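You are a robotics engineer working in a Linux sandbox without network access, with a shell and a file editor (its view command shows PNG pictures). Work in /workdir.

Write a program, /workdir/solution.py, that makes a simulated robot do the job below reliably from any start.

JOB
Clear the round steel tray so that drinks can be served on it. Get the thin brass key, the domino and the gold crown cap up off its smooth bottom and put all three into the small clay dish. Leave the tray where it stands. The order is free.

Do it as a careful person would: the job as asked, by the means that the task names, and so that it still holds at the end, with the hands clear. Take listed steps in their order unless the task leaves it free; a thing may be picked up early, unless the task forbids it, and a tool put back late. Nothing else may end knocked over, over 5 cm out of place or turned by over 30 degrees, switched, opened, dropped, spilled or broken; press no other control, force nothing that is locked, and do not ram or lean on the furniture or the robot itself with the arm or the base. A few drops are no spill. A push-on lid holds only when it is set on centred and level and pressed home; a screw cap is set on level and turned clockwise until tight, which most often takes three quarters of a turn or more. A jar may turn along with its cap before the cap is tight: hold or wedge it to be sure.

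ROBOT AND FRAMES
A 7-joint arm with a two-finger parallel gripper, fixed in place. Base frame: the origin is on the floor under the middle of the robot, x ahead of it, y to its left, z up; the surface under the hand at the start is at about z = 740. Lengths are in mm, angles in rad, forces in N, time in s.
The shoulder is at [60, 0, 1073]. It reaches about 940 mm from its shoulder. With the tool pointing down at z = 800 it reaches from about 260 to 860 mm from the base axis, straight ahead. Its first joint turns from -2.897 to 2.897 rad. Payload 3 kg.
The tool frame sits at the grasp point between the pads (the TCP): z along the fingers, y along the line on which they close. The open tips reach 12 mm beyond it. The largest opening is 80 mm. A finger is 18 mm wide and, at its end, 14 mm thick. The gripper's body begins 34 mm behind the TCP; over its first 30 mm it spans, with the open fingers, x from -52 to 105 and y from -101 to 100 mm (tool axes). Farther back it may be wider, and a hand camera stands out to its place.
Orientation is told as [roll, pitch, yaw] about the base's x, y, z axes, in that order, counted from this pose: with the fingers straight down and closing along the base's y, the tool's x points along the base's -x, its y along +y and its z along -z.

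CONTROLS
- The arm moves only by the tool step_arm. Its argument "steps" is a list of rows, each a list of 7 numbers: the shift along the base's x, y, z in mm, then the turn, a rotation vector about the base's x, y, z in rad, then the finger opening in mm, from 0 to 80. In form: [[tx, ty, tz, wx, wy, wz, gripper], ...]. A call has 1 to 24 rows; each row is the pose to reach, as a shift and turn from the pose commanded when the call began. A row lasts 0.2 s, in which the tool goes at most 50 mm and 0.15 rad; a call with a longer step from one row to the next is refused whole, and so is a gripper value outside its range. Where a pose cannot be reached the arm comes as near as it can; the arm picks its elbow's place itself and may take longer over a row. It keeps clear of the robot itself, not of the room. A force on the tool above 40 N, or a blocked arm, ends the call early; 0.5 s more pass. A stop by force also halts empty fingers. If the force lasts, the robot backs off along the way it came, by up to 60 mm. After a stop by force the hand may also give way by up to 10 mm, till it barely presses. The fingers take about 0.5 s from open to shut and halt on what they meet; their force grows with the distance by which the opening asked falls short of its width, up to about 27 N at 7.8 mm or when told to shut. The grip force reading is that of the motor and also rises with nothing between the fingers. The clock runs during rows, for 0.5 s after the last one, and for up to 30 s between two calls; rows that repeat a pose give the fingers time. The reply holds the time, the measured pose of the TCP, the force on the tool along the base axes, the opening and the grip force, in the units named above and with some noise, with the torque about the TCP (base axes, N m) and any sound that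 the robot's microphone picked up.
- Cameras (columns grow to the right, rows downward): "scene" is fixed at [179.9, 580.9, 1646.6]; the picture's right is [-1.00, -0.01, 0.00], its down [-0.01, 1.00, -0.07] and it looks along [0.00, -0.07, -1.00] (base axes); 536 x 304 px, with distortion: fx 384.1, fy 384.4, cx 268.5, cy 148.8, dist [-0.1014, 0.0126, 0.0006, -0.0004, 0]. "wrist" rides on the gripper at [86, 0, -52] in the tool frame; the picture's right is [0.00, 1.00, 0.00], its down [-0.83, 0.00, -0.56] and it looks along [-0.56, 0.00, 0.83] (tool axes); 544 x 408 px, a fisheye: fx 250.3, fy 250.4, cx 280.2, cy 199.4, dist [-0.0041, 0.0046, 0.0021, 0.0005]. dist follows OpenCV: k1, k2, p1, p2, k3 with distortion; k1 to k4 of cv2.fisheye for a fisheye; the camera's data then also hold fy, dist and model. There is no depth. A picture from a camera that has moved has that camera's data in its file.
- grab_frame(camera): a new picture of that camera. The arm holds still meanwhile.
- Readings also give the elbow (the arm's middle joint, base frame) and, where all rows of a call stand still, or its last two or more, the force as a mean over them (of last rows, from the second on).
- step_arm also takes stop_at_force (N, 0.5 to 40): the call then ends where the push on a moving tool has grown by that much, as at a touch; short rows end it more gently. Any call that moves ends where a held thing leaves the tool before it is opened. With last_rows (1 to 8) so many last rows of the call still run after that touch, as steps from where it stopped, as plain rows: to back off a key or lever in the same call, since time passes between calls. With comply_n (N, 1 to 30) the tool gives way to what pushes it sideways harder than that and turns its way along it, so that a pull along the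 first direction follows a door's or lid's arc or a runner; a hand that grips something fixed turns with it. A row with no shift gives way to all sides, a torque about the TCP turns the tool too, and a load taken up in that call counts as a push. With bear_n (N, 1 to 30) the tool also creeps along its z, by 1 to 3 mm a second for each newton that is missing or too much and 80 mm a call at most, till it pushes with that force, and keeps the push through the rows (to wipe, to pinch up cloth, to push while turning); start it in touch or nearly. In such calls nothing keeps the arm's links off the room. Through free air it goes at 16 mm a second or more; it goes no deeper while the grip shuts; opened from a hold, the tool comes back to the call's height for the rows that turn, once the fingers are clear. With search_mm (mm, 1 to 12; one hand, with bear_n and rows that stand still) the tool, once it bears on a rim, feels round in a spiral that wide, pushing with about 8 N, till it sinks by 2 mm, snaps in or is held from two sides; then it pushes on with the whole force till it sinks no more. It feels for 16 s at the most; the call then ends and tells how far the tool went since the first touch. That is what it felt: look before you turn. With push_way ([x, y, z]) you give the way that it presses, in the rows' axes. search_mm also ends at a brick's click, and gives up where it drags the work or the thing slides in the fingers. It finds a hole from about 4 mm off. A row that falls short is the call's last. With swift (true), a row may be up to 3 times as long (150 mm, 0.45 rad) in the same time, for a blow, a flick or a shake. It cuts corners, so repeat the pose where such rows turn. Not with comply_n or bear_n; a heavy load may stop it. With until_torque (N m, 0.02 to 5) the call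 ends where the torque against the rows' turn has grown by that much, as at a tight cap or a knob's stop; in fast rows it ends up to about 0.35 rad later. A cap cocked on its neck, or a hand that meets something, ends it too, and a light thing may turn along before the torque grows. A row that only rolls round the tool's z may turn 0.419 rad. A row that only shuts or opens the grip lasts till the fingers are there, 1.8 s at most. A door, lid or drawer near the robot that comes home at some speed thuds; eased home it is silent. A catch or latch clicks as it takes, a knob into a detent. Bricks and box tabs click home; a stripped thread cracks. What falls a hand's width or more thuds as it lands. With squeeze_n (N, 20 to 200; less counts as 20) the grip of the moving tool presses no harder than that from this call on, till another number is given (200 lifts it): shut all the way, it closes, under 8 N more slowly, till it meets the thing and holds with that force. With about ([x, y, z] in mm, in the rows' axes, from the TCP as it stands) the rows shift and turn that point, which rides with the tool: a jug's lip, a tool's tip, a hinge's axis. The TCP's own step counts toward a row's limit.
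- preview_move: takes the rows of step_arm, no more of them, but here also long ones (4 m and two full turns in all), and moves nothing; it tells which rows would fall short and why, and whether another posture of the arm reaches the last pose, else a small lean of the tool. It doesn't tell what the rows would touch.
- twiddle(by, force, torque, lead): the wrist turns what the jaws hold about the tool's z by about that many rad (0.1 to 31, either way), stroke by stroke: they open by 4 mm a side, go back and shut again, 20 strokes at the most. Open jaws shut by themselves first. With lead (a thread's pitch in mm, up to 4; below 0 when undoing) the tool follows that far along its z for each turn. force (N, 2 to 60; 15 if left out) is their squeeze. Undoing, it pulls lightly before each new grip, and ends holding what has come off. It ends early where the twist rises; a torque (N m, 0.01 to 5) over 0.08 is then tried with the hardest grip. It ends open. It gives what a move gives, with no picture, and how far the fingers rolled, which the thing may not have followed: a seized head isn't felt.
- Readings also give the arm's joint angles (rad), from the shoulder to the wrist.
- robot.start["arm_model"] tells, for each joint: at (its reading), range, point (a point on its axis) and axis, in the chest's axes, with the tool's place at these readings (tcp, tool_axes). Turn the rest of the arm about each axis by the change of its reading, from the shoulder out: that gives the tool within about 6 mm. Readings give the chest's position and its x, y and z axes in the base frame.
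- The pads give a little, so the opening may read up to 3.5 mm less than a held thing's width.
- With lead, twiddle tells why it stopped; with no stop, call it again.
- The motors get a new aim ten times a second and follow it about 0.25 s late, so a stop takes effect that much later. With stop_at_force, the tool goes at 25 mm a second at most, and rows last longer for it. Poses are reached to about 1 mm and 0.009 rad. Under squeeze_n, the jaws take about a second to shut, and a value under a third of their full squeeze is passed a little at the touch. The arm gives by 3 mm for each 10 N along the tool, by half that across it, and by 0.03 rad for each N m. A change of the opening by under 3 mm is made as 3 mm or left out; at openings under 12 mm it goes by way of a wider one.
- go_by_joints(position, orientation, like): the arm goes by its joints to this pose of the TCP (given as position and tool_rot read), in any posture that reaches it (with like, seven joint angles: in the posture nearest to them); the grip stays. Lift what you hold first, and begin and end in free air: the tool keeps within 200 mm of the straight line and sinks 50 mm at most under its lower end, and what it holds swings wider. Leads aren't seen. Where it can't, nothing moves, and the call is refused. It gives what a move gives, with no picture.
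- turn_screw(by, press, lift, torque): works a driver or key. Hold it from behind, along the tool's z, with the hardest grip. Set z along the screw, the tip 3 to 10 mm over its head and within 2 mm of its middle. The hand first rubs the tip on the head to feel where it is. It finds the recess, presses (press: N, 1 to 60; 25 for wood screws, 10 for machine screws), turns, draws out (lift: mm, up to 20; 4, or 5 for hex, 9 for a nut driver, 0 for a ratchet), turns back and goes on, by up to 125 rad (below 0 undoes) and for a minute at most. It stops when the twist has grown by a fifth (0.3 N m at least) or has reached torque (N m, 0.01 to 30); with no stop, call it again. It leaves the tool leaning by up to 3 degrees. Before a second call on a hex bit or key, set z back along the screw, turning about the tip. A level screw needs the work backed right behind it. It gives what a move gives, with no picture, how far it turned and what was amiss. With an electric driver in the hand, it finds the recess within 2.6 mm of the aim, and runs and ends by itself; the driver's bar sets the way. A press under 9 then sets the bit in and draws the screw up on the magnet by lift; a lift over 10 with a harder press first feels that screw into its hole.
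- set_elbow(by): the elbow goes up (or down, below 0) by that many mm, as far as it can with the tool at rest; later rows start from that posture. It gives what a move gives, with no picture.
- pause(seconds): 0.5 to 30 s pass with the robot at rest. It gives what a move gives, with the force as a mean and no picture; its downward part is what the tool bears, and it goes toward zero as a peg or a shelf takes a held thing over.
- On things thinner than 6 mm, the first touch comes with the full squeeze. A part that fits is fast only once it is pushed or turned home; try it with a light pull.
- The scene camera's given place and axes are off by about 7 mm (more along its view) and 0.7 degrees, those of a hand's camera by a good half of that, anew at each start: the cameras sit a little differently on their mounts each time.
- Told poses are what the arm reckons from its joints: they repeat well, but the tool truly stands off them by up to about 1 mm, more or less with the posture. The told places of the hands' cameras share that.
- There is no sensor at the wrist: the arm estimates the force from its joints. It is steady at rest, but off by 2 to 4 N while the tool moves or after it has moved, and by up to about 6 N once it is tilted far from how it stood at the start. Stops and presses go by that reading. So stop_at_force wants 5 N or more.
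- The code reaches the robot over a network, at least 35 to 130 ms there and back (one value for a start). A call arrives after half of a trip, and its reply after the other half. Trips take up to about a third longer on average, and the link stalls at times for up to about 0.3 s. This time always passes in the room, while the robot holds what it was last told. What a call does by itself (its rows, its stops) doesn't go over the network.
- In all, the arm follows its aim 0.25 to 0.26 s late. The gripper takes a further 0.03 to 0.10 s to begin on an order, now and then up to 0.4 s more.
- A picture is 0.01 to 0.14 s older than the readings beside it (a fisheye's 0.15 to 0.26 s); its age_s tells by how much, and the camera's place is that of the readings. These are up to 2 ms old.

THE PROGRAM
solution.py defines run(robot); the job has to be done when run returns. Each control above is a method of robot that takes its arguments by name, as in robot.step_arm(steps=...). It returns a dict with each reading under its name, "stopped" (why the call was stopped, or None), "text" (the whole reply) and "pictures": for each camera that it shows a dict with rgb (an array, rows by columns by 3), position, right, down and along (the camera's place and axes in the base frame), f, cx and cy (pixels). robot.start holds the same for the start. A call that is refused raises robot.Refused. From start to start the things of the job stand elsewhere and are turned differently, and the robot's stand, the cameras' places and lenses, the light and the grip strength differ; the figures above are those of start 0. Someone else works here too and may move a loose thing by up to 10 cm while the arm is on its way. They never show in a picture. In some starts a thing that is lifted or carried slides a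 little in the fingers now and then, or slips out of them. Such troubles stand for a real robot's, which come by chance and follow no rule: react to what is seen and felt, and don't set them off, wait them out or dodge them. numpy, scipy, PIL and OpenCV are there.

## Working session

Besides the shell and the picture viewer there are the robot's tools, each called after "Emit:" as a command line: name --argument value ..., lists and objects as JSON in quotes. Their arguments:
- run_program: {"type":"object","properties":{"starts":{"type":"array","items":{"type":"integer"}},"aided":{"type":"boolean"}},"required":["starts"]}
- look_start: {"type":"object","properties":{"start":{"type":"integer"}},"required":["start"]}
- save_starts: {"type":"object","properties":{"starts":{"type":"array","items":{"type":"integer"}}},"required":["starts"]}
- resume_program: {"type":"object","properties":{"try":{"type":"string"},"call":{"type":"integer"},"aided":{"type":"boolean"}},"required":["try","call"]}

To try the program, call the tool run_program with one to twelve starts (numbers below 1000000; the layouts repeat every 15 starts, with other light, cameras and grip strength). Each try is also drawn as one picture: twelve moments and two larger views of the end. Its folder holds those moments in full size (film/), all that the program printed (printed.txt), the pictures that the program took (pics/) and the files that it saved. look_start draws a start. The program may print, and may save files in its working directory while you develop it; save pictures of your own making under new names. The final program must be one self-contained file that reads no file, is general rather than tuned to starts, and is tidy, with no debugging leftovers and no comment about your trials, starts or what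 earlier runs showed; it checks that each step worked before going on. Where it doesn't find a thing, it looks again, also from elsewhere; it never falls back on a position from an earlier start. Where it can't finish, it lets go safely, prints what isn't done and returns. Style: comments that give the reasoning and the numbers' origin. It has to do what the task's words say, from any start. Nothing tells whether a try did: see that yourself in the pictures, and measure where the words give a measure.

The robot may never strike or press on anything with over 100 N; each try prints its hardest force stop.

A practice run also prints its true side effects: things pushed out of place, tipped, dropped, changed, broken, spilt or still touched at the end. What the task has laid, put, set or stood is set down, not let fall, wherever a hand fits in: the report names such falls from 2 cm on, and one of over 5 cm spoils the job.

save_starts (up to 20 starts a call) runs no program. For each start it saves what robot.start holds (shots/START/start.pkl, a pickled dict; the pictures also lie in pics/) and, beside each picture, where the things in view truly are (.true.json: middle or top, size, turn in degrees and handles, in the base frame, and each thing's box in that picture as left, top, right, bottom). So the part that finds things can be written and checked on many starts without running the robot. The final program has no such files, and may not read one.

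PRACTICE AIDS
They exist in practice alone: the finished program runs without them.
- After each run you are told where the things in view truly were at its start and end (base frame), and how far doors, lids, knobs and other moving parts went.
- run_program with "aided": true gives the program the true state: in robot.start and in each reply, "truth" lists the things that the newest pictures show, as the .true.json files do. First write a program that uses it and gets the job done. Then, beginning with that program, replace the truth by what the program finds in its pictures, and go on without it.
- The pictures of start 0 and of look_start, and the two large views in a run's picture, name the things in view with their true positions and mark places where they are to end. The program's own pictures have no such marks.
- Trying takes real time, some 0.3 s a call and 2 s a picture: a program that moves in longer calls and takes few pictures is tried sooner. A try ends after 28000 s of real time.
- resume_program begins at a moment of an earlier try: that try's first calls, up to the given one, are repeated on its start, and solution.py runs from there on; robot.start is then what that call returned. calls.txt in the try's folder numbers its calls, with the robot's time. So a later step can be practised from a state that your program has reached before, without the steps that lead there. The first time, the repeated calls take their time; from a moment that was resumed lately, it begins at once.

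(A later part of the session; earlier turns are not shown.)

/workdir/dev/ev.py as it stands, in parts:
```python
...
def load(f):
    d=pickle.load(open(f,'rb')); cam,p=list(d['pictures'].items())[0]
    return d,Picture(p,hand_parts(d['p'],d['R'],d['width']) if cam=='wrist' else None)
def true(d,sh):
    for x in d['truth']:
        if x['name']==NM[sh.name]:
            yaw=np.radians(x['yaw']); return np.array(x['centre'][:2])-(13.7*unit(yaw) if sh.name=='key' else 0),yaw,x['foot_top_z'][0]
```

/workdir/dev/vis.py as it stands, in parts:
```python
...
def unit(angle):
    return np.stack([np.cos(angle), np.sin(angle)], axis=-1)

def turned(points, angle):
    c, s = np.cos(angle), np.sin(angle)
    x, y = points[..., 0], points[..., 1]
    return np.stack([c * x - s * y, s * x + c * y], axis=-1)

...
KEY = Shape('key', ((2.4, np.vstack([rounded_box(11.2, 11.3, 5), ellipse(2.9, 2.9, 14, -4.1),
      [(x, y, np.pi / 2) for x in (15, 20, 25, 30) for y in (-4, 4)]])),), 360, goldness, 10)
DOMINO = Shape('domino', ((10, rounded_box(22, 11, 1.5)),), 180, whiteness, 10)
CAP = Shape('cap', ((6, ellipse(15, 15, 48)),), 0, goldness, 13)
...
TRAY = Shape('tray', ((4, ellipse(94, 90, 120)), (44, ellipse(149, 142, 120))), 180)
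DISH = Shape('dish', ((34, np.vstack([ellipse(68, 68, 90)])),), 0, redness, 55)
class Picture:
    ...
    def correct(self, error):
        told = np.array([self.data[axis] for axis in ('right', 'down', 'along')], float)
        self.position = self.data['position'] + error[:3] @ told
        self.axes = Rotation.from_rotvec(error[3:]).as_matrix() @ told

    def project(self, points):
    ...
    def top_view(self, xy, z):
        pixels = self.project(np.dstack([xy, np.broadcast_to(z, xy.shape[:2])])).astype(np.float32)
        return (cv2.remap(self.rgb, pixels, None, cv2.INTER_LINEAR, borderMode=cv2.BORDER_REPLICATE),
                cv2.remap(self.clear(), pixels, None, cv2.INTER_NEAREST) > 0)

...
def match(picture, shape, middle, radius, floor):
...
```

```bash
cd /workdir; cat dev/aided.py; cat dev/ev.py dev/geo.py dev/mont.py
```

```text
import numpy as np, cv2, pickle
from scipy.spatial.transform import Rotation
np.set_printoptions(suppress=True, precision=2, linewidth=160)
DOWN = np.diag([-1., 1., -1.])
TABLE=740.
UP=np.array([0,0,1.])
def orientation(ang):
    yaw, pitch, roll = ang
    return Rotation.from_euler('yxz', [pitch, roll, yaw]).as_matrix() @ DOWN
def unit(a): return np.array([np.cos(a), np.sin(a)])
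class Arm:
    def __init__(s, robot):
        s.r = robot; s.ang = np.zeros(3); s.note(robot.start); s.w = 80.; s.n=0
        m=robot.start['arm_model']; P=np.array(m['point'])
        s.shoulder=P[1]+robot.start['chest position']
        s.L=np.linalg.norm(P[3]-P[1])+np.linalg.norm(P[5]-P[3])
    def note(s, rep):
        s.rep = rep
        if rep['stopped'] and 'as much as was asked' not in rep['stopped']: print('  STOP',rep['clock'],rep['stopped'],rep['position'],rep['contact_force'],rep['width'])
        extra=[l for l in rep['text'].split('\n') if l.split(':')[0] not in ('clock','position','tool_rot','contact_force','torque','width','grip_force','joint angles','elbow','chest position','chest axes','mean force','stops so far') and not l.startswith('joints allow') and not l.startswith('stopped in row')]
        if extra: print('  TEXT',rep['clock'],extra)
        s.p = np.array(rep['position'], float)
        s.R = Rotation.from_euler('xyz', rep['tool_rot']).as_matrix() @ DOWN
        pitch, roll, yaw = Rotation.from_matrix(s.R @ DOWN).as_euler('yxz')
        yaw += 2*np.pi*np.round((s.ang[0]-yaw)/2/np.pi)
        s.ang=np.array([yaw,pitch,roll])
        return rep
    def az(s,p): return np.arctan2(p[1]-s.shoulder[1],p[0]-s.shoulder[0])
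    def slack(s,p,R):
        d=p-207*R[:,2]-s.shoulder; al=d@R[:,2]
        return s.L-np.hypot(al,np.sqrt(d@d-al*al)-88)
    def go(s, p, ang=None, w=None, step=40., **kw):
        p = np.array(p, float); ang = s.ang.copy() if ang is None else np.array(ang, float)
        if w is not None: s.w = w
        while True:
            a0 = s.ang; p0 = s.p
            n = int(max(1, np.ceil(np.linalg.norm(p-p0)/step), np.ceil(np.abs(ang-a0).sum()/0.14)))
            rows = [[*((p-p0)*k/n), *Rotation.from_matrix(orientation(a0+(ang-a0)*k/n) @ s.R.T).as_rotvec(), s.w] for k in range(1, min(n, 20)+1)]
            rep = s.note(s.r.step_arm(steps=[[float(v) for v in r] for r in rows], **kw))
            if n <= 20 or rep['stopped']:
                if 'stop_at_force' not in kw and (rep['stopped'] or np.linalg.norm(s.p-p)>2.5 or np.abs(s.ang-ang).max()>0.03):
                    print('   go', p, np.degrees(ang), '->', s.p-p, np.degrees(s.ang-ang), 'F', rep['contact_force'], 'w', rep['width'], 't', rep['clock'], str(rep['stopped'])[:70])
                return rep
    def grip(s, w, **kw):
        s.w = w
        rep = s.note(s.r.step_arm(steps=[[0,0,0,0,0,0,w]]*2, **kw))
        return rep
    def look(s, cam='wrist', tag=''):
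        rep = s.r.grab_frame(camera=cam)
        s.n += 1
        pickle.dump(dict(rep, p=s.p, R=s.R, width=s.rep['width']), open(f'v{s.n:02d}_{tag}.pkl','wb'))
        return rep
    def view(s, xy, h, turn, pitch, tag):
        ang=np.array([s.az(xy)+np.radians(turn), np.radians(pitch), 0]); R=orientation(ang)
        p=np.array([*xy[:2],TABLE+h])-R@[86,0,-52]
        while s.slack(p,R)<15: p[:2]-=5*unit(s.az(p))
        s.go(p,ang)
        return s.look(tag=tag)
def grid(xs,ys,zs): return np.array(np.meshgrid(xs,ys,zs),float).reshape(3,-1).T
BODY=np.vstack([grid([-14,14],np.linspace(-90,90,25),[-34]),grid([-24,24],np.linspace(-101,101,25),[-43]),
    grid([-52,-44,-36],[-22,-11,0,11,22],[-46]),grid([67,77,86,95,105],[-18,0,18],[-34])])
def fingers(w):
    return np.vstack([grid([-9,0,9],[sg*(w/2+t) for sg in (-1,1) for t in ts],[z]) for z,ts in [(12,(0,7,14)),(2,(0,14)),(-8,(17,)),(-18,(25,))]])
PAD=grid(np.linspace(-9,9,19),[0],np.linspace(-8,12,41))
TRAY=([90,113,143,151,152],[4,37,46,46,0]); DISH=([55,58,70,71],[6,35,35,0])
def gap(P,c,prof):
    r=np.linalg.norm(P[:,:2]-c[:2],axis=1); z=P[:,2]-TABLE
    rs=np.arange(prof[0][0],prof[0][-1]+1,2.); zs=np.interp(rs,*prof)
    d=np.hypot(r[:,None]-rs, np.maximum(z[:,None]-zs,0))
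    return d.min()
SIZE={'domino':(-22,22,11,10),'crown cap':(-16.5,16.5,16.5,8),'door key':(-11.5,38.5,11.5,2.4)}
def outside(P,t):
    a,b,hw,h=SIZE[t['name']]; d=P[:,:2]-t['xy']
    if t['name']=='crown cap': flat=np.linalg.norm(d,axis=1)-hw
    else:
        u=d@unit(t['yaw']); v=d@unit(t['yaw']+np.pi/2)
        e=np.stack([np.abs(u-(a+b)/2)-(b-a)/2,np.abs(v)-hw],1)
        flat=np.linalg.norm(np.maximum(e,0),axis=1)+np.minimum(e.max(1),0)
    return np.maximum(flat,P[:,2]-t['z']-h).min()
def outline(t):
    a,b,hw,h=SIZE[t['name']]
    if t['name']=='crown cap': L=np.array([hw*unit(x) for x in np.arange(16)*np.pi/8])
    else: L=grid(np.linspace(a,b,7),[-hw,0,hw],[0])[:,:2]
    xy=t['xy']+L[:,:1]*unit(t['yaw'])+L[:,1:]*unit(t['yaw']+np.pi/2)
    return np.c_[xy,np.full(len(xy),t['z'])]
def tcp_for(t,R,w):
    low=(fingers(w)@R.T)[:,2].min(); pad=PAD@R.T
    aim=pad[pad[:,2]-pad[:,2].min()<SIZE[t['name']][3]].mean(0)
    return np.array([*(t['xy']-aim[:2]),t['z']-low])
def plan_grasp(a,t,others,tray,dish):
    az=a.az(t['xy']); best=None
    if t['name']=='crown cap': ways=[(y,33) for y in np.arange(24)*np.pi/12]
    elif t['name']=='domino': ways=[(t['yaw']+k*np.pi/2,44 if k%2 else 22) for k in range(4)]
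    else: ways=[(t['yaw']+k*np.pi,23) for k in range(2)]
    for yaw,wd in ways:
        rel=(yaw-az+np.radians(140))%(2*np.pi)-np.radians(140)
        if not -np.radians(80)<rel<np.radians(200): continue
        for pitch in range(0,37,3):
            for roll,room in [(r,m) for r in ((0,) if t['name']=='door key' else (0,-3,3,-6,6)) for m in (14,9)]:
                ang=np.array([az+rel,np.radians(pitch),np.radians(roll)]); R=orientation(ang); w=wd+room
                p=tcp_for(t,R,w)
                sl=a.slack(p,R)
                if sl<6: continue
                B=p+BODY@R.T; F=p+fingers(w)@R.T
                gb=min(gap(B,tray,TRAY),gap(B,dish,DISH)); gf=min([gap(F,tray,TRAY),gap(F,dish,DISH)]+[outside(F,o) for o in others])
                cost=3*max(0,7-gb)+3*max(0,5-gf)+0.5*(14-room)+(1.0 if t['name']=='door key' else 0.15)*pitch+1.0*abs(roll)+0.5*max(0,14-sl)+1.5*abs(rel-np.radians(160))+(2 if wd>40 else 0)
                if best is None or cost<best[0]: best=(cost,p,ang,w,wd,gb,gf,sl)
    print(' grasp',t['name'],best[1],np.degrees(best[2]),'gaps',np.array(best[5:]))
    return best[1:5]
def plan_place(a,t,p0,ang0,w,placed,tray,dish):
    best=None; az=a.az(dish)
    for rel in np.radians(np.arange(60,200,15)):
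        ang=np.array([az+rel,ang0[1],ang0[2]]); R=orientation(ang); turn=ang[0]-ang0[0]
        off=Rotation.from_euler('z',turn).apply(p0-[*t['xy'],t['z']])
        for dx in range(-40,41,5):
            for dy in range(-40,41,5):
                if np.hypot(dx,dy)>41: continue
                n=dict(t,xy=dish[:2]+[dx,dy],yaw=t['yaw']+turn,z=TABLE+6); p=np.array([*n['xy'],n['z']])+off
                if a.slack(p,R)<10: continue
                F=np.vstack([p+fingers(w)@R.T,outline(n)])
                gw=gap(F,dish,DISH)
                if gw<2: continue
                go=min([outside(F,o) for o in placed],default=20)
                B=p+BODY@R.T; gb=min(gap(B,tray,TRAY),gap(B,dish,DISH))
                mid=outline(n)[:,:2].mean(0)-dish[:2]
                cost=3*max(0,6-gw)+2*max(0,4-go)+3*max(0,6-gb)-0.2*np.linalg.norm(mid)+1.0*abs(turn)
                if best is None or cost<best[0]: best=(cost,p,ang,gw,go,gb)
    print(' place',best[1],np.degrees(best[2]),'gaps',np.array(best[3:]))
    return best[1:3]
def fmt(t): return '%s %s yaw %.0f z %s tilt %s'%(t['name'],t['xy'],np.degrees(t['yaw']),t['z'],t['tilt'])
def run(robot):
    a = Arm(robot); W={}
    def upd(rep):
        for x in rep['truth']:
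            xy=np.array(x['centre'][:2]); yaw=np.radians(x['yaw'])
            if x['name']=='door key': xy=xy-13.5*unit(yaw)
            if x['name'] in W and np.linalg.norm(W[x['name']]['xy']-xy)>4 and x['name']!=a.held: print('  MOVED',x['name'],W[x['name']]['xy'],xy,x,a.rep['clock'],a.p)
            W[x['name']]=dict(name=x['name'],xy=xy,yaw=yaw,z=x['foot_top_z'][0],tilt=x['tilt'])
    a.held=None
    upd(robot.start)
    if 'round tray' not in W: W['round tray']=dict(xy=W['domino']['xy']+[35,-35])
    tr=lambda: W['round tray']['xy']; di=lambda: W['small clay dish']['xy']
    upd(a.view(tr(),310,100,20,'high'))
    upd(a.view(tr(),180,90,10,'side'))
    upd(a.view(tr(),170,185,28,'mid'))
    for rnd in range(5):
        todo=[n for n in ['domino','crown cap','door key'] if np.linalg.norm(W[n]['xy']-di())>55]
        if not todo: break
        nm=todo[0]; t=W[nm]
        if rnd: upd(a.view(t['xy'] if np.linalg.norm(t['xy']-tr())>90 else tr(),180,170,25,'mid')); t=W[nm]
        for k in range(3):
            p,ang,w,wd=plan_grasp(a,t,[W[n] for n in SIZE if n!=nm],tr(),di())
            a.go(p+[0,0,55],ang,w); upd(a.look(tag='pre'))
            if np.linalg.norm(W[nm]['xy']-t['xy'])<2: break
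            t=W[nm]
        a.go(p+[0,0,14],ang,step=20); a.go(p-[0,0,5],ang,step=2,stop_at_force=6)
        dz=a.p[2]-p[2]
        if nm!='door key': a.go(a.p+[0,0,1.0])
        rep=a.grip(0,squeeze_n=200)
        print(' shut',nm,'dz %.1f'%dz,rep['width'],rep['grip_force'],rep['contact_force'],rep['clock']); a.held=nm
        zf=TABLE+56+p[2]-t['z']
        rep=a.go([*a.p[:2],zf],step=15); upd(a.look(tag='lift'))
        print(' lifted',rep['width'],fmt(W[nm]))
        if rep['width']>wd-6:
            q=di()
            rep=a.go([*(q+0*unit(a.ang[0])),zf],[a.az(q)+np.clip(ang[0]-a.az(p),np.radians(60),np.radians(195)),ang[1],ang[2]],step=25); upd(a.look(tag='dish'))
            print(' carried',rep['width'],fmt(W[nm]))
        if rep['width']>wd-6:
            q,an=plan_place(a,t,p,ang,wd+8,[W[n] for n in SIZE if n!=nm and np.linalg.norm(W[n]['xy']-di())<55],tr(),di())
            a.go([*q[:2],zf-8],an); a.go(q+[0,0,14],an,step=15); rep=a.go(q-[0,0,5],an,step=2,stop_at_force=6)
            print(' set dz %.1f'%(a.p[2]-q[2]),rep['width'])
            a.go(a.p+[0,0,1.5]); a.grip(wd+8)
            a.go([*a.p[:2],zf+10],step=25)
        else:
            print('LOST',nm,rep['clock']); a.go(a.p+[0,0,20],w=60)
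        upd(a.view(di(),170,170,25,'indish')); a.held=None
        print(' now',fmt(W[nm]))
        if np.linalg.norm(W[nm]['xy']-di())>55:
            upd(a.view((di()+tr())/2,320,170,25,'search')); upd(a.look('scene','scene'))
    upd(a.view(tr(),180,170,25,'empty'))
import sys, glob, pickle, time; sys.path.insert(0,'/workdir/dev')
from vis import *
np.set_printoptions(suppress=True, precision=1, linewidth=170)
NM={'key':'door key','domino':'domino','cap':'crown cap','tray':'round tray','dish':'small clay dish'}
def load(f):
    d=pickle.load(open(f,'rb')); cam,p=list(d['pictures'].items())[0]
    return d,Picture(p,hand_parts(d['p'],d['R'],d['width']) if cam=='wrist' else None)
def true(d,sh):
    for x in d['truth']:
        if x['name']==NM[sh.name]:
            yaw=np.radians(x['yaw']); return np.array(x['centre'][:2])-(13.7*unit(yaw) if sh.name=='key' else 0),yaw,x['foot_top_z'][0]
import numpy as np, cv2, pickle
np.set_printoptions(suppress=True, precision=2, linewidth=160)
def project(pic, P):
    d = np.asarray(P, float) - pic['position']
    x, y, z = d @ pic['right'], d @ pic['down'], d @ pic['along']
    k = pic['dist']
    if pic['model'] == 'fisheye':
        r = np.hypot(x, y) + 1e-9; t = np.arctan2(r, z); t2 = t*t
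        s = t*(1+t2*(k[0]+t2*(k[1]+t2*(k[2]+t2*k[3]))))/r
        u, v = x*s, y*s
    else:
        x, y = x/z, y/z; r2 = x*x+y*y
        s = 1+r2*(k[0]+r2*(k[1]+r2*k[4]))
        u = x*s+2*k[2]*x*y+k[3]*(r2+2*x*x); v = y*s+k[2]*(r2+2*y*y)+2*k[3]*x*y
    return np.stack([pic['cx']+pic['f']*u, pic['cy']+pic['fy']*v], -1)
def ortho(pic, c, half, z, res):
    g = np.arange(-half, half+res/2, res)
    X, Y = np.meshgrid(c[0]+g, c[1]+g)
    uv = project(pic, np.stack([X, Y, np.full_like(X, z)], -1)).astype(np.float32)
    return cv2.remap(pic['rgb'], uv[...,0], uv[...,1], cv2.INTER_CUBIC)
def load(f):
    d = pickle.load(open(f,'rb')); pic = list(d['pictures'].values())[0]
    return d, pic
import sys, pickle, glob, numpy as np, cv2
out=sys.argv[1]; cols=int(sys.argv[2]); ims=[]
for f in sys.argv[3:]:
    d=pickle.load(open(f,'rb'))
    for k,v in d['pictures'].items():
        im=cv2.resize(v['rgb'][:,:,::-1].copy(),(544,408)); cv2.putText(im,f.split('/')[-2][-8:]+' '+f.split('/')[-1][:-4],(5,400),0,0.6,(0,255,0),2); ims.append(im)
while len(ims)%cols: ims.append(ims[0]*0)
cv2.imwrite(out,np.vstack([np.hstack(ims[i:i+cols]) for i in range(0,len(ims),cols)]))
```

```bash
cd /workdir; ls runs/006_start17 runs/010_start31; cat shots/0/pics/*true.json | head -80; ls shots/0 shots/0/pics; python3 dev/mont.py m.png 3 runs/006_start17/v01* runs/006_start17/v02* runs/006_start17/v03* runs/006_start19/v01* runs/006_start19/v02* runs/006_start19/v03*
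```

```text
runs/006_start17:
calls.txt
film
film.png
pics
printed.txt
solution.py
v01_high.pkl
v02_side.pkl
v03_mid.pkl
v04_pre.pkl
v05_lift.pkl
v06_dish.pkl
v07_indish.pkl
v08_mid.pkl
v09_pre.pkl
v10_lift.pkl
v11_dish.pkl
v12_indish.pkl
v13_mid.pkl
v14_pre.pkl
v15_lift.pkl
v16_dish.pkl
v17_indish.pkl
v18_empty.pkl

runs/010_start31:
calls.txt
film
film.png
pics
printed.txt
solution.py
v01_high.pkl
v02_side.pkl
v03_mid.pkl
v04_pre.pkl
v05_search.pkl
v06_close.pkl
v07_pre.pkl
v08_mid.pkl
v09_pre.pkl
v10_search.pkl
v11_close.pkl
v12_pre.pkl
v13_mid.pkl
v14_pre.pkl
v15_search.pkl
v16_close.pkl
v17_search.pkl
v18_scene.pkl
{"time_s": 0.0, "things": [{"name": "domino", "centre": [167.0, 701.0, 749.0], "size": [44.0, 22.0, 10.0], "yaw": 45.0, "tilt": 0, "foot_top_z": [744.0, 754.0], "box": [265, 219, 285, 239]}, {"name": "small clay dish", "centre": [318.0, 429.0, 757.0], "size": [136.0, 138.0, 35.0], "yaw": -106.0, "tilt": 0, "foot_top_z": [740.0, 775.0], "box": [182, 83, 242, 143]}, {"name": "crown cap", "centre": [252.0, 688.0, 748.0], "size": [33.0, 34.0, 8.0], "yaw": 45.0, "tilt": 0, "foot_top_z": [744.0, 752.0], "box": [232, 215, 246, 230]}, {"name": "door key", "centre": [210.0, 617.0, 745.0], "size": [50.0, 23.0, 2.0], "yaw": 45.0, "tilt": 0, "foot_top_z": [744.0, 746.0], "box": [249, 183, 268, 201]}, {"name": "round tray", "centre": [202.0, 666.0, 763.0], "size": [300.0, 285.0, 46.0], "yaw": 45.0, "tilt": 0, "foot_top_z": [740.0, 786.0], "box": [193, 149, 327, 282]}]}{"time_s": 0.0, "things": [{"name": "domino", "centre": [167.0, 701.0, 749.0], "size": [44.0, 22.0, 10.0], "yaw": 45.0, "tilt": 0, "foot_top_z": [744.0, 754.0], "box": [466, 6, 497, 47]}, {"name": "small clay dish", "centre": [318.0, 429.0, 757.0], "size": [136.0, 138.0, 35.0], "yaw": -106.0, "tilt": 0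, "foot_top_z": [740.0, 775.0], "box": [262, 44, 374, 150]}, {"name": "crown cap", "centre": [252.0, 688.0, 748.0], "size": [33.0, 34.0, 8.0], "yaw": 45.0, "tilt": 0, "foot_top_z": [744.0, 752.0], "box": [458, 59, 481, 87]}, {"name": "door key", "centre": [210.0, 617.0, 745.0], "size": [50.0, 23.0, 2.0], "yaw": 45.0, "tilt": 0, "foot_top_z": [744.0, 746.0], "box": [423, 19, 449, 53]}, {"name": "round tray", "centre": [202.0, 666.0, 763.0], "size": [300.0, 285.0, 46.0], "yaw": 45.0, "tilt": 0, "foot_top_z": [740.0, 786.0], "box": [353, -81, 565, 158]}]}shots/0:
pics
start.pkl

shots/0/pics:
000_scene.json
000_scene.png
000_scene.true.json
000_wrist.json
000_wrist.png
000_wrist.true.json
```

View /workdir/m.png

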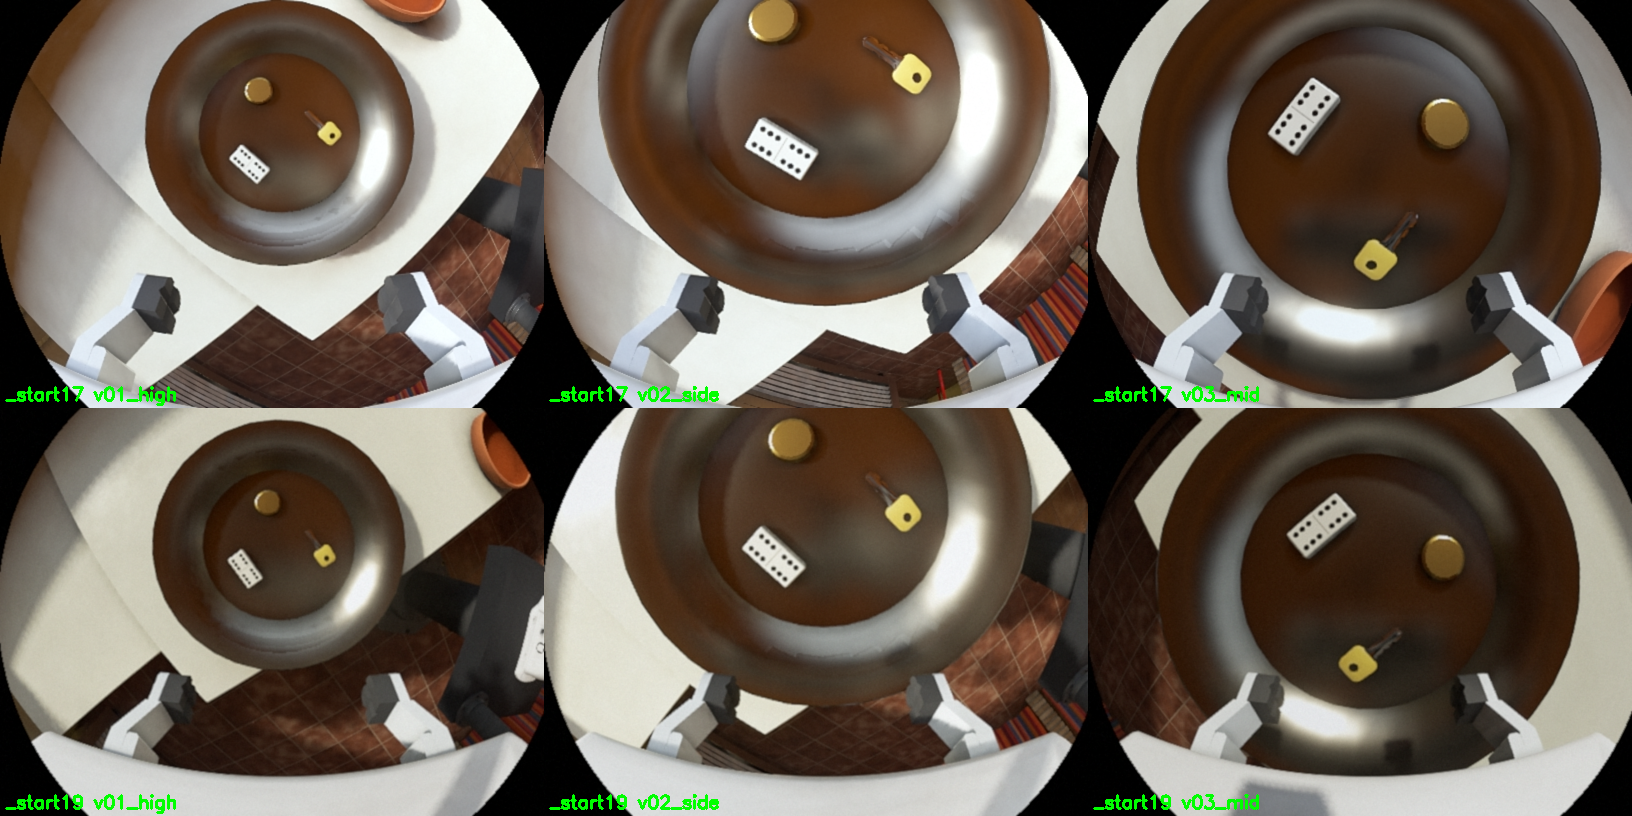

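```bash
cd /workdir; cat > dev/cal1.py <<'EOF'
from ev import *
H={'key':2.4,'domino':10,'cap':6}
def calibrate(obs, fix=None):
    # obs: list of (picture, name, pixel)
    names=sorted({o[1] for o in obs})
    x0=np.r_[np.zeros(7),np.concatenate([[o[3] for o in obs if o[1]==n][-1] for n in names])]
    def res(x):
        r=[x[:3]/4/3,x[3:6]/0.007/3,[x[6]/3/3]]
        for pic,n,px,_ in obs:
            pic.correct(x[:6]); i=7+2*names.index(n)
            r.append(pic.project(np.array([*x[i:i+2],744+x[6]+H[n]]))-px)
        return np.concatenate(r)
    s=least_squares(res,x0,loss='soft_l1',f_scale=0.7,x_scale=np.r_[1,1,1,.003,.003,.003,np.ones(len(x0)-6)])
    return s.x,names,np.abs(s.fun[7:])
out={}
for run in sorted(glob.glob('runs/006_*')+glob.glob('runs/010_*')+glob.glob('runs/005_*')):
    fs=sorted(glob.glob(run+'/v0[123]*.pkl'))
    if [f[-7:-4] for f in fs]!=['igh','ide','mid']: print(run,fs); continue
    L=[load(f) for f in fs]; err=np.zeros(7)
    for it in range(2):
        obs=[]
        for d,p in L:
            p.correct(err[:6])
            for sh in (KEY,DOMINO,CAP):
                t=true(L[0][0],sh)
                s,xy,yaw=match(p,sh,t[0],20,lambda xy:744+err[6])
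                obs.append((p,sh.name,p.project(np.array([*xy,744+err[6]+H[sh.name]])),xy))
        x,names,r=calibrate(obs); err=x[:7]
    print(run[5:],'err',x[:3],np.degrees(x[3:6]).round(2),'dz %.1f'%x[6],'res max %.1f'%r.max(),[ (n[:3],x[7+2*i:9+2*i]-true(L[0][0],{'key':KEY,'domino':DOMINO,'cap':CAP}[n])[0]) for i,n in enumerate(names)])
    out[run]=err
pickle.dump(out,open('dev/cal.pkl','wb'))
EOF
PYTHONPATH=dev python3 dev/cal1.py 2>&1 | sed 's/array//g'
```

```text
Traceback (most recent call last):
  File "/workdir/dev/cal1.py", line 1, in <module>
    from ev import *
  File "/workdir/dev/ev.py", line 2, in <module>
    from vis import *
  File "/workdir/dev/vis.py", line 2, in <module>
    import cv2
ModuleNotFoundError: No module named 'cv2'
```

```bash
cd /workdir; echo $PYTHONPATH; python3 dev/cal1.py 2>&1 | sed 's/array//g'
```

```text
005_start10 err [0.7 2.4 3.9] [ 0.1 -0.2 -0. ] dz 1.0 res max 0.5 [('cap', ([-0.7,  0. ])), ('dom', ([0.4, 0.1])), ('key', ([-0.2, -0.6]))]
005_start13 err [-4.4  6.2  3.3] [-0.6 -0.7 -0. ] dz 1.2 res max 0.5 [('cap', ([-0.8, -0.8])), ('dom', ([ 0. , -0.4])), ('key', ([-0.5, -1.1]))]
006_start10 err [0.7 2.4 3.9] [ 0.1 -0.2 -0. ] dz 1.0 res max 0.5 [('cap', ([-0.7,  0. ])), ('dom', ([0.4, 0.1])), ('key', ([-0.2, -0.6]))]
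006_start16 err [-0.2 -0.2 -2.7] [ 0.5 -0.3 -0. ] dz -0.3 res max 0.3 [('cap', ([-1.3,  0.1])), ('dom', ([-0.7,  0.1])), ('key', ([-1.1, -1.3]))]
006_start17 err [1.1 4.4 9. ] [-0.3 -0.1  0.1] dz 3.1 res max 0.7 [('cap', ([0.6, 0.7])), ('dom', ([-0.5, -0.1])), ('key', ([ 1.1, -1.4]))]
006_start19 err [-0.4 -0.7 -8.8] [ 0.5 -0.4 -0.1] dz 1.4 res max 0.5 [('cap', ([-0.6,  0.3])), ('dom', ([0.3, 0.8])), ('key', ([-1.1, -0.4]))]
006_start21 err [-1.1 -1.5 -3.7] [ 0.3 -0.6 -0.1] dz 4.0 res max 0.7 [('cap', ([2.5, 1.3])), ('dom', ([1.4, 1.9])), ('key', ([ 0.8, -0.3]))]
006_start26 err [-0.6 -0.1  3.5] [-0.1 -0.3  0.1] dz -0.4 res max 0.3 [('cap', ([-0.2,  0.2])), ('dom', ([ 0.6, -0.1])), ('key', ([ 0.3, -1. ]))]
010_start31 err [ 0.2 -2.6 -8.5] [ 0.4 -0.2 -0.1] dz 1.4 res max 0.6 [('cap', ([0.7, 2. ])), ('dom', ([1.2, 2. ])), ('key', ([0.7, 0.6]))]
010_start34 err [-0.8  1.2  3.3] [-0.4 -0.4  0.1] dz -1.7 res max 0.4 [('cap', ([0.9, 1.3])), ('dom', ([0.6, 0.8])), ('key', ([ 0.7, -0.2]))]
010_start35 err [ 5.7 -3.2 -4.1] [ 0.2 -0.1 -0. ] dz -1.7 res max 0.3 [('cap', ([1.3, 0.6])), ('dom', ([0.1, 0.7])), ('key', ([ 0.9, -1.4]))]
010_start37 err [ 0.4 -1.3 -2.7] [ 0.1  0.2 -0. ] dz -0.9 res max 0.2 [('cap', ([-0.4,  0.6])), ('dom', ([-1.2,  0.1])), ('key', ([-0.1, -1.2]))]
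```

```bash
cd /workdir; sed -i 's#\[x\[6\]/3/3\]#[x[6]*10]#' dev/cal1.py; python3 dev/cal1.py 2>&1 | sed 's/array//g'
cat > /tmp/a.py <<'EOF'
import pickle,json,numpy as np
np.set_printoptions(suppress=True, precision=1, linewidth=170)
for i in range(15):
    s=pickle.load(open(f'shots/{i}/start.pkl','rb')); t={x['name']:x for x in json.load(open(f'shots/{i}/pics/000_scene.true.json'))['things']}
    print(i,s['chest position'],s['position'],np.array(s['pictures']['scene']['position']),[(k[:9],v['centre'][:2],v['size'],v['yaw']) for k,v in t.items() if k in('round tray','small clay dish')])
EOF
python3 /tmp/a.py
```

```text
005_start10 err [0.6 2.1 4.7] [ 0.1 -0.2 -0. ] dz 0.0 res max 0.4 [('cap', ([-0.7,  0.2])), ('dom', ([0.4, 0.2])), ('key', ([-0.4, -0.6]))]
005_start13 err [-4.6  5.6  4.5] [-0.5 -0.7 -0. ] dz 0.0 res max 0.6 [('cap', ([-1. , -0.6])), ('dom', ([-0.1, -0.1])), ('key', ([-0.7, -0.8]))]
006_start10 err [0.6 2.1 4.7] [ 0.1 -0.2 -0. ] dz 0.0 res max 0.4 [('cap', ([-0.7,  0.2])), ('dom', ([0.4, 0.2])), ('key', ([-0.4, -0.6]))]
006_start16 err [-0.1 -0.1 -2.7] [ 0.5 -0.3 -0. ] dz -0.0 res max 0.2 [('cap', ([-1.4,  0.1])), ('dom', ([-0.7, -0.1])), ('key', ([-1.1, -1.2]))]
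006_start17 err [ 0.7  3.1 11.9] [-0.1 -0.1  0.1] dz 0.0 res max 0.8 [('cap', ([0.1, 1.2])), ('dom', ([-0.8,  0.5])), ('key', ([ 0.7, -0.8]))]
006_start19 err [-0.4 -1.  -7.9] [ 0.5 -0.3 -0.1] dz 0.0 res max 0.6 [('cap', ([-0.6,  0.4])), ('dom', ([-0.,  1.])), ('key', ([-1.2, -0.4]))]
006_start21 err [-1.4 -3.  -1.5] [ 0.6 -0.6 -0.1] dz 0.0 res max 0.9 [('cap', ([2.6, 2.1])), ('dom', ([0.9, 2.6])), ('key', ([ 0.5, -0.4]))]
006_start26 err [-0.6  0.   2.8] [-0.1 -0.3  0.1] dz -0.0 res max 0.3 [('cap', ([-0.1,  0.1])), ('dom', ([ 0.7, -0.1])), ('key', ([ 0.4, -1.2]))]
010_start31 err [ 0.8 -4.2 -8.3] [ 0.5 -0.1  0. ] dz -0.0 res max 1.0 [('cap', ([1.6, 1.3])), ('dom', ([1.8, 2.3])), ('key', ([1.5, 0.5]))]
010_start34 err [-0.5  1.9  2.1] [-0.4 -0.3  0.1] dz -0.0 res max 0.4 [('cap', ([0.9, 1. ])), ('dom', ([0.7, 0.5])), ('key', ([ 0.8, -0.2]))]
010_start35 err [ 5.7 -2.7 -5.1] [ 0.1 -0.1 -0. ] dz -0.0 res max 0.5 [('cap', ([1.1, 0.3])), ('dom', ([0.3, 0.5])), ('key', ([ 1. , -1.3]))]
010_start37 err [ 0.4 -1.  -3.2] [ 0.1  0.2 -0. ] dz -0.0 res max 0.2 [('cap', ([-0.5,  0.5])), ('dom', ([-1.1, -0. ])), ('key', ([-0.1, -1.2]))]
0 [0.1, 0.2, 1073.0] [350.9, 383.7, 1038.0] [ 179.9  580.9 1646.6] [('small cla', [318.0, 429.0], [136.0, 138.0, 35.0], -106.0), ('round tra', [202.0, 666.0], [300.0, 285.0, 46.0], 45.0)]
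1 [0.1, -0.1, 1073.1] [-218.9, 433.5, 963.8] [ 348.3  406.6 1751.3] [('small cla', [449.0, 396.0], [136.0, 138.0, 35.0], -158.0), ('round tra', [79.0, 630.0], [300.0, 285.0, 46.0], 45.0)]
2 [-0.0, 0.3, 1073.0] [90.4, 379.1, 1041.6] [ 373.5  749.9 1612.5] [('small cla', [429.0, 566.0], [136.0, 138.0, 35.0], -55.0)]
3 [-0.0, -0.0, 1072.9] [375.1, 307.0, 1034.6] [ -39.9  505.  1630.2] [('small cla', [282.0, 375.0], [136.0, 138.0, 35.0], -99.0)]
4 [-0.0, 0.2, 1073.0] [49.4, 411.3, 1042.5] [ 302.6  168.5 1679.2] [('small cla', [321.0, 285.0], [136.0, 138.0, 35.0], 34.0), ('round tra', [64.0, 616.0], [300.0, 285.0, 46.0], 45.0)]
5 [0.2, -0.1, 1073.1] [465.2, 250.5, 998.0] [ 624.1  583.9 1964. ] [('small cla', [456.0, 437.0], [136.0, 138.0, 35.0], 25.0)]
6 [-0.2, 0.0, 1072.8] [162.8, 373.0, 1008.9] [ 199.3  520.6 1637.2] [('small cla', [257.0, 364.0], [136.0, 138.0, 35.0], -3.0), ('round tra', [84.0, 565.0], [300.0, 285.0, 46.0], 45.0)]
7 [0.1, 0.1, 1073.0] [385.4, 405.5, 1031.0] [ -42.8  443.1 1606.9] [('small cla', [357.0, 429.0], [136.0, 138.0, 35.0], -63.0), ('round tra', [118.0, 599.0], [300.0, 285.0, 46.0], 45.0)]
8 [0.0, -0.1, 1073.0] [-175.3, 452.4, 977.2] [ 231.7  735.9 1707.5] [('small cla', [510.0, 491.0], [136.0, 138.0, 35.0], -42.0)]
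9 [-0.2, -0.1, 1073.1] [403.5, 269.2, 1023.1] [ -29.6  452.1 1705.2] [('small cla', [262.0, 343.0], [136.0, 138.0, 35.0], -111.0)]
10 [0.2, -0.1, 1073.0] [-51.6, 428.4, 1042.5] [ 133.3  491.4 1734.6] [('small cla', [480.0, 474.0], [136.0, 138.0, 35.0], 16.0)]
11 [-0.1, 0.1, 1072.9] [-140.5, 489.6, 988.1] [ 251.4  174.3 1681.9] [('small cla', [406.0, 309.0], [136.0, 138.0, 35.0], 166.0), ('round tra', [57.0, 538.0], [300.0, 285.0, 46.0], 45.0)]
12 [-0.0, -0.0, 1073.0] [-22.0, 409.9, 1039.3] [  36.8  629.1 1668. ] [('small cla', [227.0, 513.0], [136.0, 138.0, 35.0], -147.0)]
13 [0.2, 0.1, 1073.1] [334.1, 375.9, 1053.3] [ 591.2  796.7 1578.6] [('small cla', [565.0, 596.0], [136.0, 138.0, 35.0], 28.0)]
14 [0.1, -0.1, 1072.9] [-170.9, 478.6, 1034.3] [ 163.   785.2 1682.5] [('small cla', [381.0, 602.0], [136.0, 138.0, 35.0], 170.0)]
```

```bash
cd /workdir; python3 - <<'EOF'
import cv2,numpy as np
ims=[cv2.imread(f'shots/{i}/pics/000_scene.png') for i in range(15)]
for i,m in enumerate(ims): cv2.putText(m,str(i),(5,25),0,0.8,(0,255,0),2)
cv2.imwrite('m.png',np.vstack([np.hstack(ims[i:i+3]) for i in range(0,15,3)]))
EOF
```

```text
(no output)
```

View /workdir/m.png

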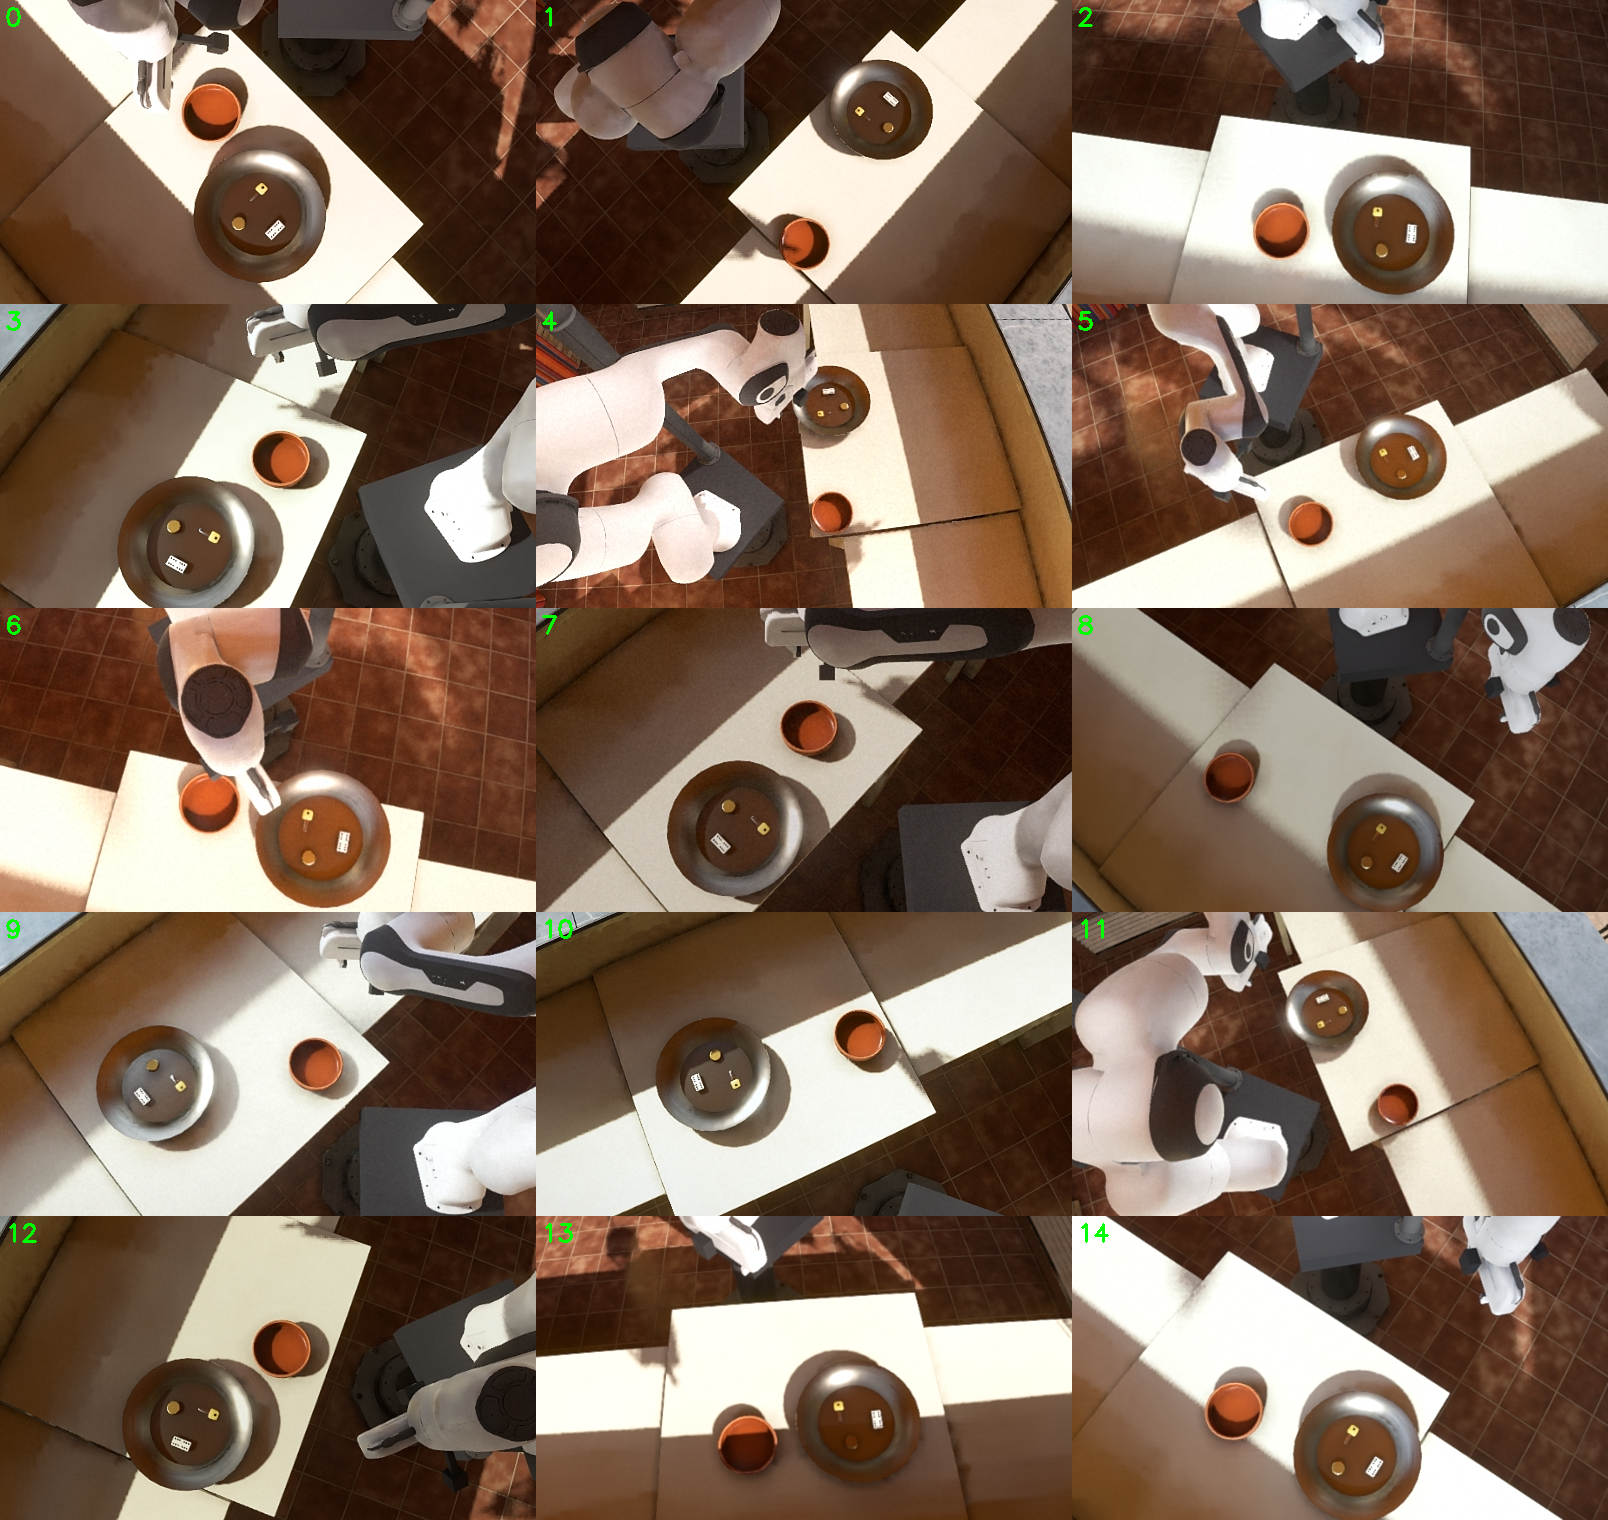

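```bash
cd /workdir; cat > dev/dims.py <<'EOF'
from ev import *
cal=pickle.load(open('dev/cal.pkl','rb'))
def polar(p,c,z,rs,n=72):
    t=np.arange(n)*2*np.pi/n
    xy=c+rs[None,:,None]*unit(t)[:,None,:]
    rgb,seen=p.top_view(xy,z)
    g=np.linalg.norm(np.gradient(np.log(cv2.GaussianBlur(rgb,(5,1),1)+25),axis=1),axis=2)*seen
    return g,seen
def edge_pts(runs,tags,shape,z,r0,r1):
    out=[]
    for run in runs:
        c=None
        for f in sorted(glob.glob(run+'/v*.pkl')):
            if f.split('_')[-1][:-4] not in tags: continue
            d,p=load(f); p.correct(cal[run][:6]); t=true(d,shape)
            if t is None:
                if shape is TRAY:
                    t0=true(load(run+'/v01_high.pkl')[0],DOMINO); t=(t0[0]+[35,-35],)
                else: continue
            rs=np.arange(r0,r1,0.25); g,seen=polar(p,t[0],z,rs)
            for k in range(72):
                if seen[k].all() and g[k].max()>0.02 and g[k].max()>4*np.median(g[k]):
                    P=np.array([*(t[0]+rs[g[k].argmax()]*unit(k*np.pi/36)),z])
                    out.append((*(p.position-[*t[0],0]),*(P-[*t[0],0])))
    return np.array(out)
def fit(E,z0,r0,name):
    def res(x):
        a,b,z,dx,dy=x; s=(z-E[:,2])/(E[:,5]-E[:,2]); xy=E[:,:2]+s[:,None]*(E[:,3:5]-E[:,:2])-[dx,dy]
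        q=turned(xy,-np.pi/4); return (np.hypot(q[:,0]/a,q[:,1]/b)-1)*a
    s=least_squares(res,[r0,r0,z0,0,0],loss='cauchy',f_scale=0.7)
    print(name,len(E),s.x,'inl',(np.abs(s.fun)<1.5).mean().round(2)); return s
runs=[r for r in cal if '006' in r or r.endswith('13')]
E=edge_pts(runs,('high','side','mid','empty'),TRAY,780,130,165); fit(E,780,145,'outer')
E=edge_pts(runs,('high','side','mid','empty'),TRAY,744,82,102); fit(E,744,92,'inner')
E=edge_pts(runs,('high','indish','search','dish'),DISH,774,65,76); fit(E,774,68,'dish outer')
E=edge_pts(runs,('high','indish','search','dish'),DISH,774,58,66); fit(E,774,62,'dish inner')
ims=[]
for run in runs[1:5]:
  for f,sh,z,h in [('v01_high',TRAY,778,170),('v03_mid',TRAY,744,120),('v07_indish',DISH,774,90)]:
    g=glob.glob(run+'/'+f+'*')
    if not g: g=sorted(glob.glob(run+'/*indish*'))
    d,p=load(g[0]); p.correct(cal[run][:6]); t=true(d,sh) or (true(d,DOMINO)[0]+[35,-35],)
    xy=t[0]+(np.dstack(np.indices((400,400))[::-1])-200)*h/200
    im=p.top_view(xy,z)[0].astype(np.uint8)[:,:,::-1].copy()
    for r in {778:[146],744:[92],774:[68,62]}[z]:
        for a in np.arange(36)*np.pi/18: cv2.circle(im,tuple((200+r*200/h*unit(a)).round().astype(int).tolist()),1,(0,255,0),-1)
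    ims.append(im)
cv2.imwrite('m.png',np.hstack([np.vstack(ims[i:i+3]) for i in range(0,12,3)]))
EOF
python3 dev/dims.py
```

```text
outer 1793 [149.  148.7 784.6   0.2  -0.9] inl 0.59
inner 2351 [ 96.9  96.6 744.7   0.2  -0.3] inl 0.8
dish outer 2541 [ 67.6  67.6 775.   -0.4  -1.1] inl 0.61
dish inner 2432 [ 64.   63.7 773.8  -1.2  -0.2] inl 0.69
```

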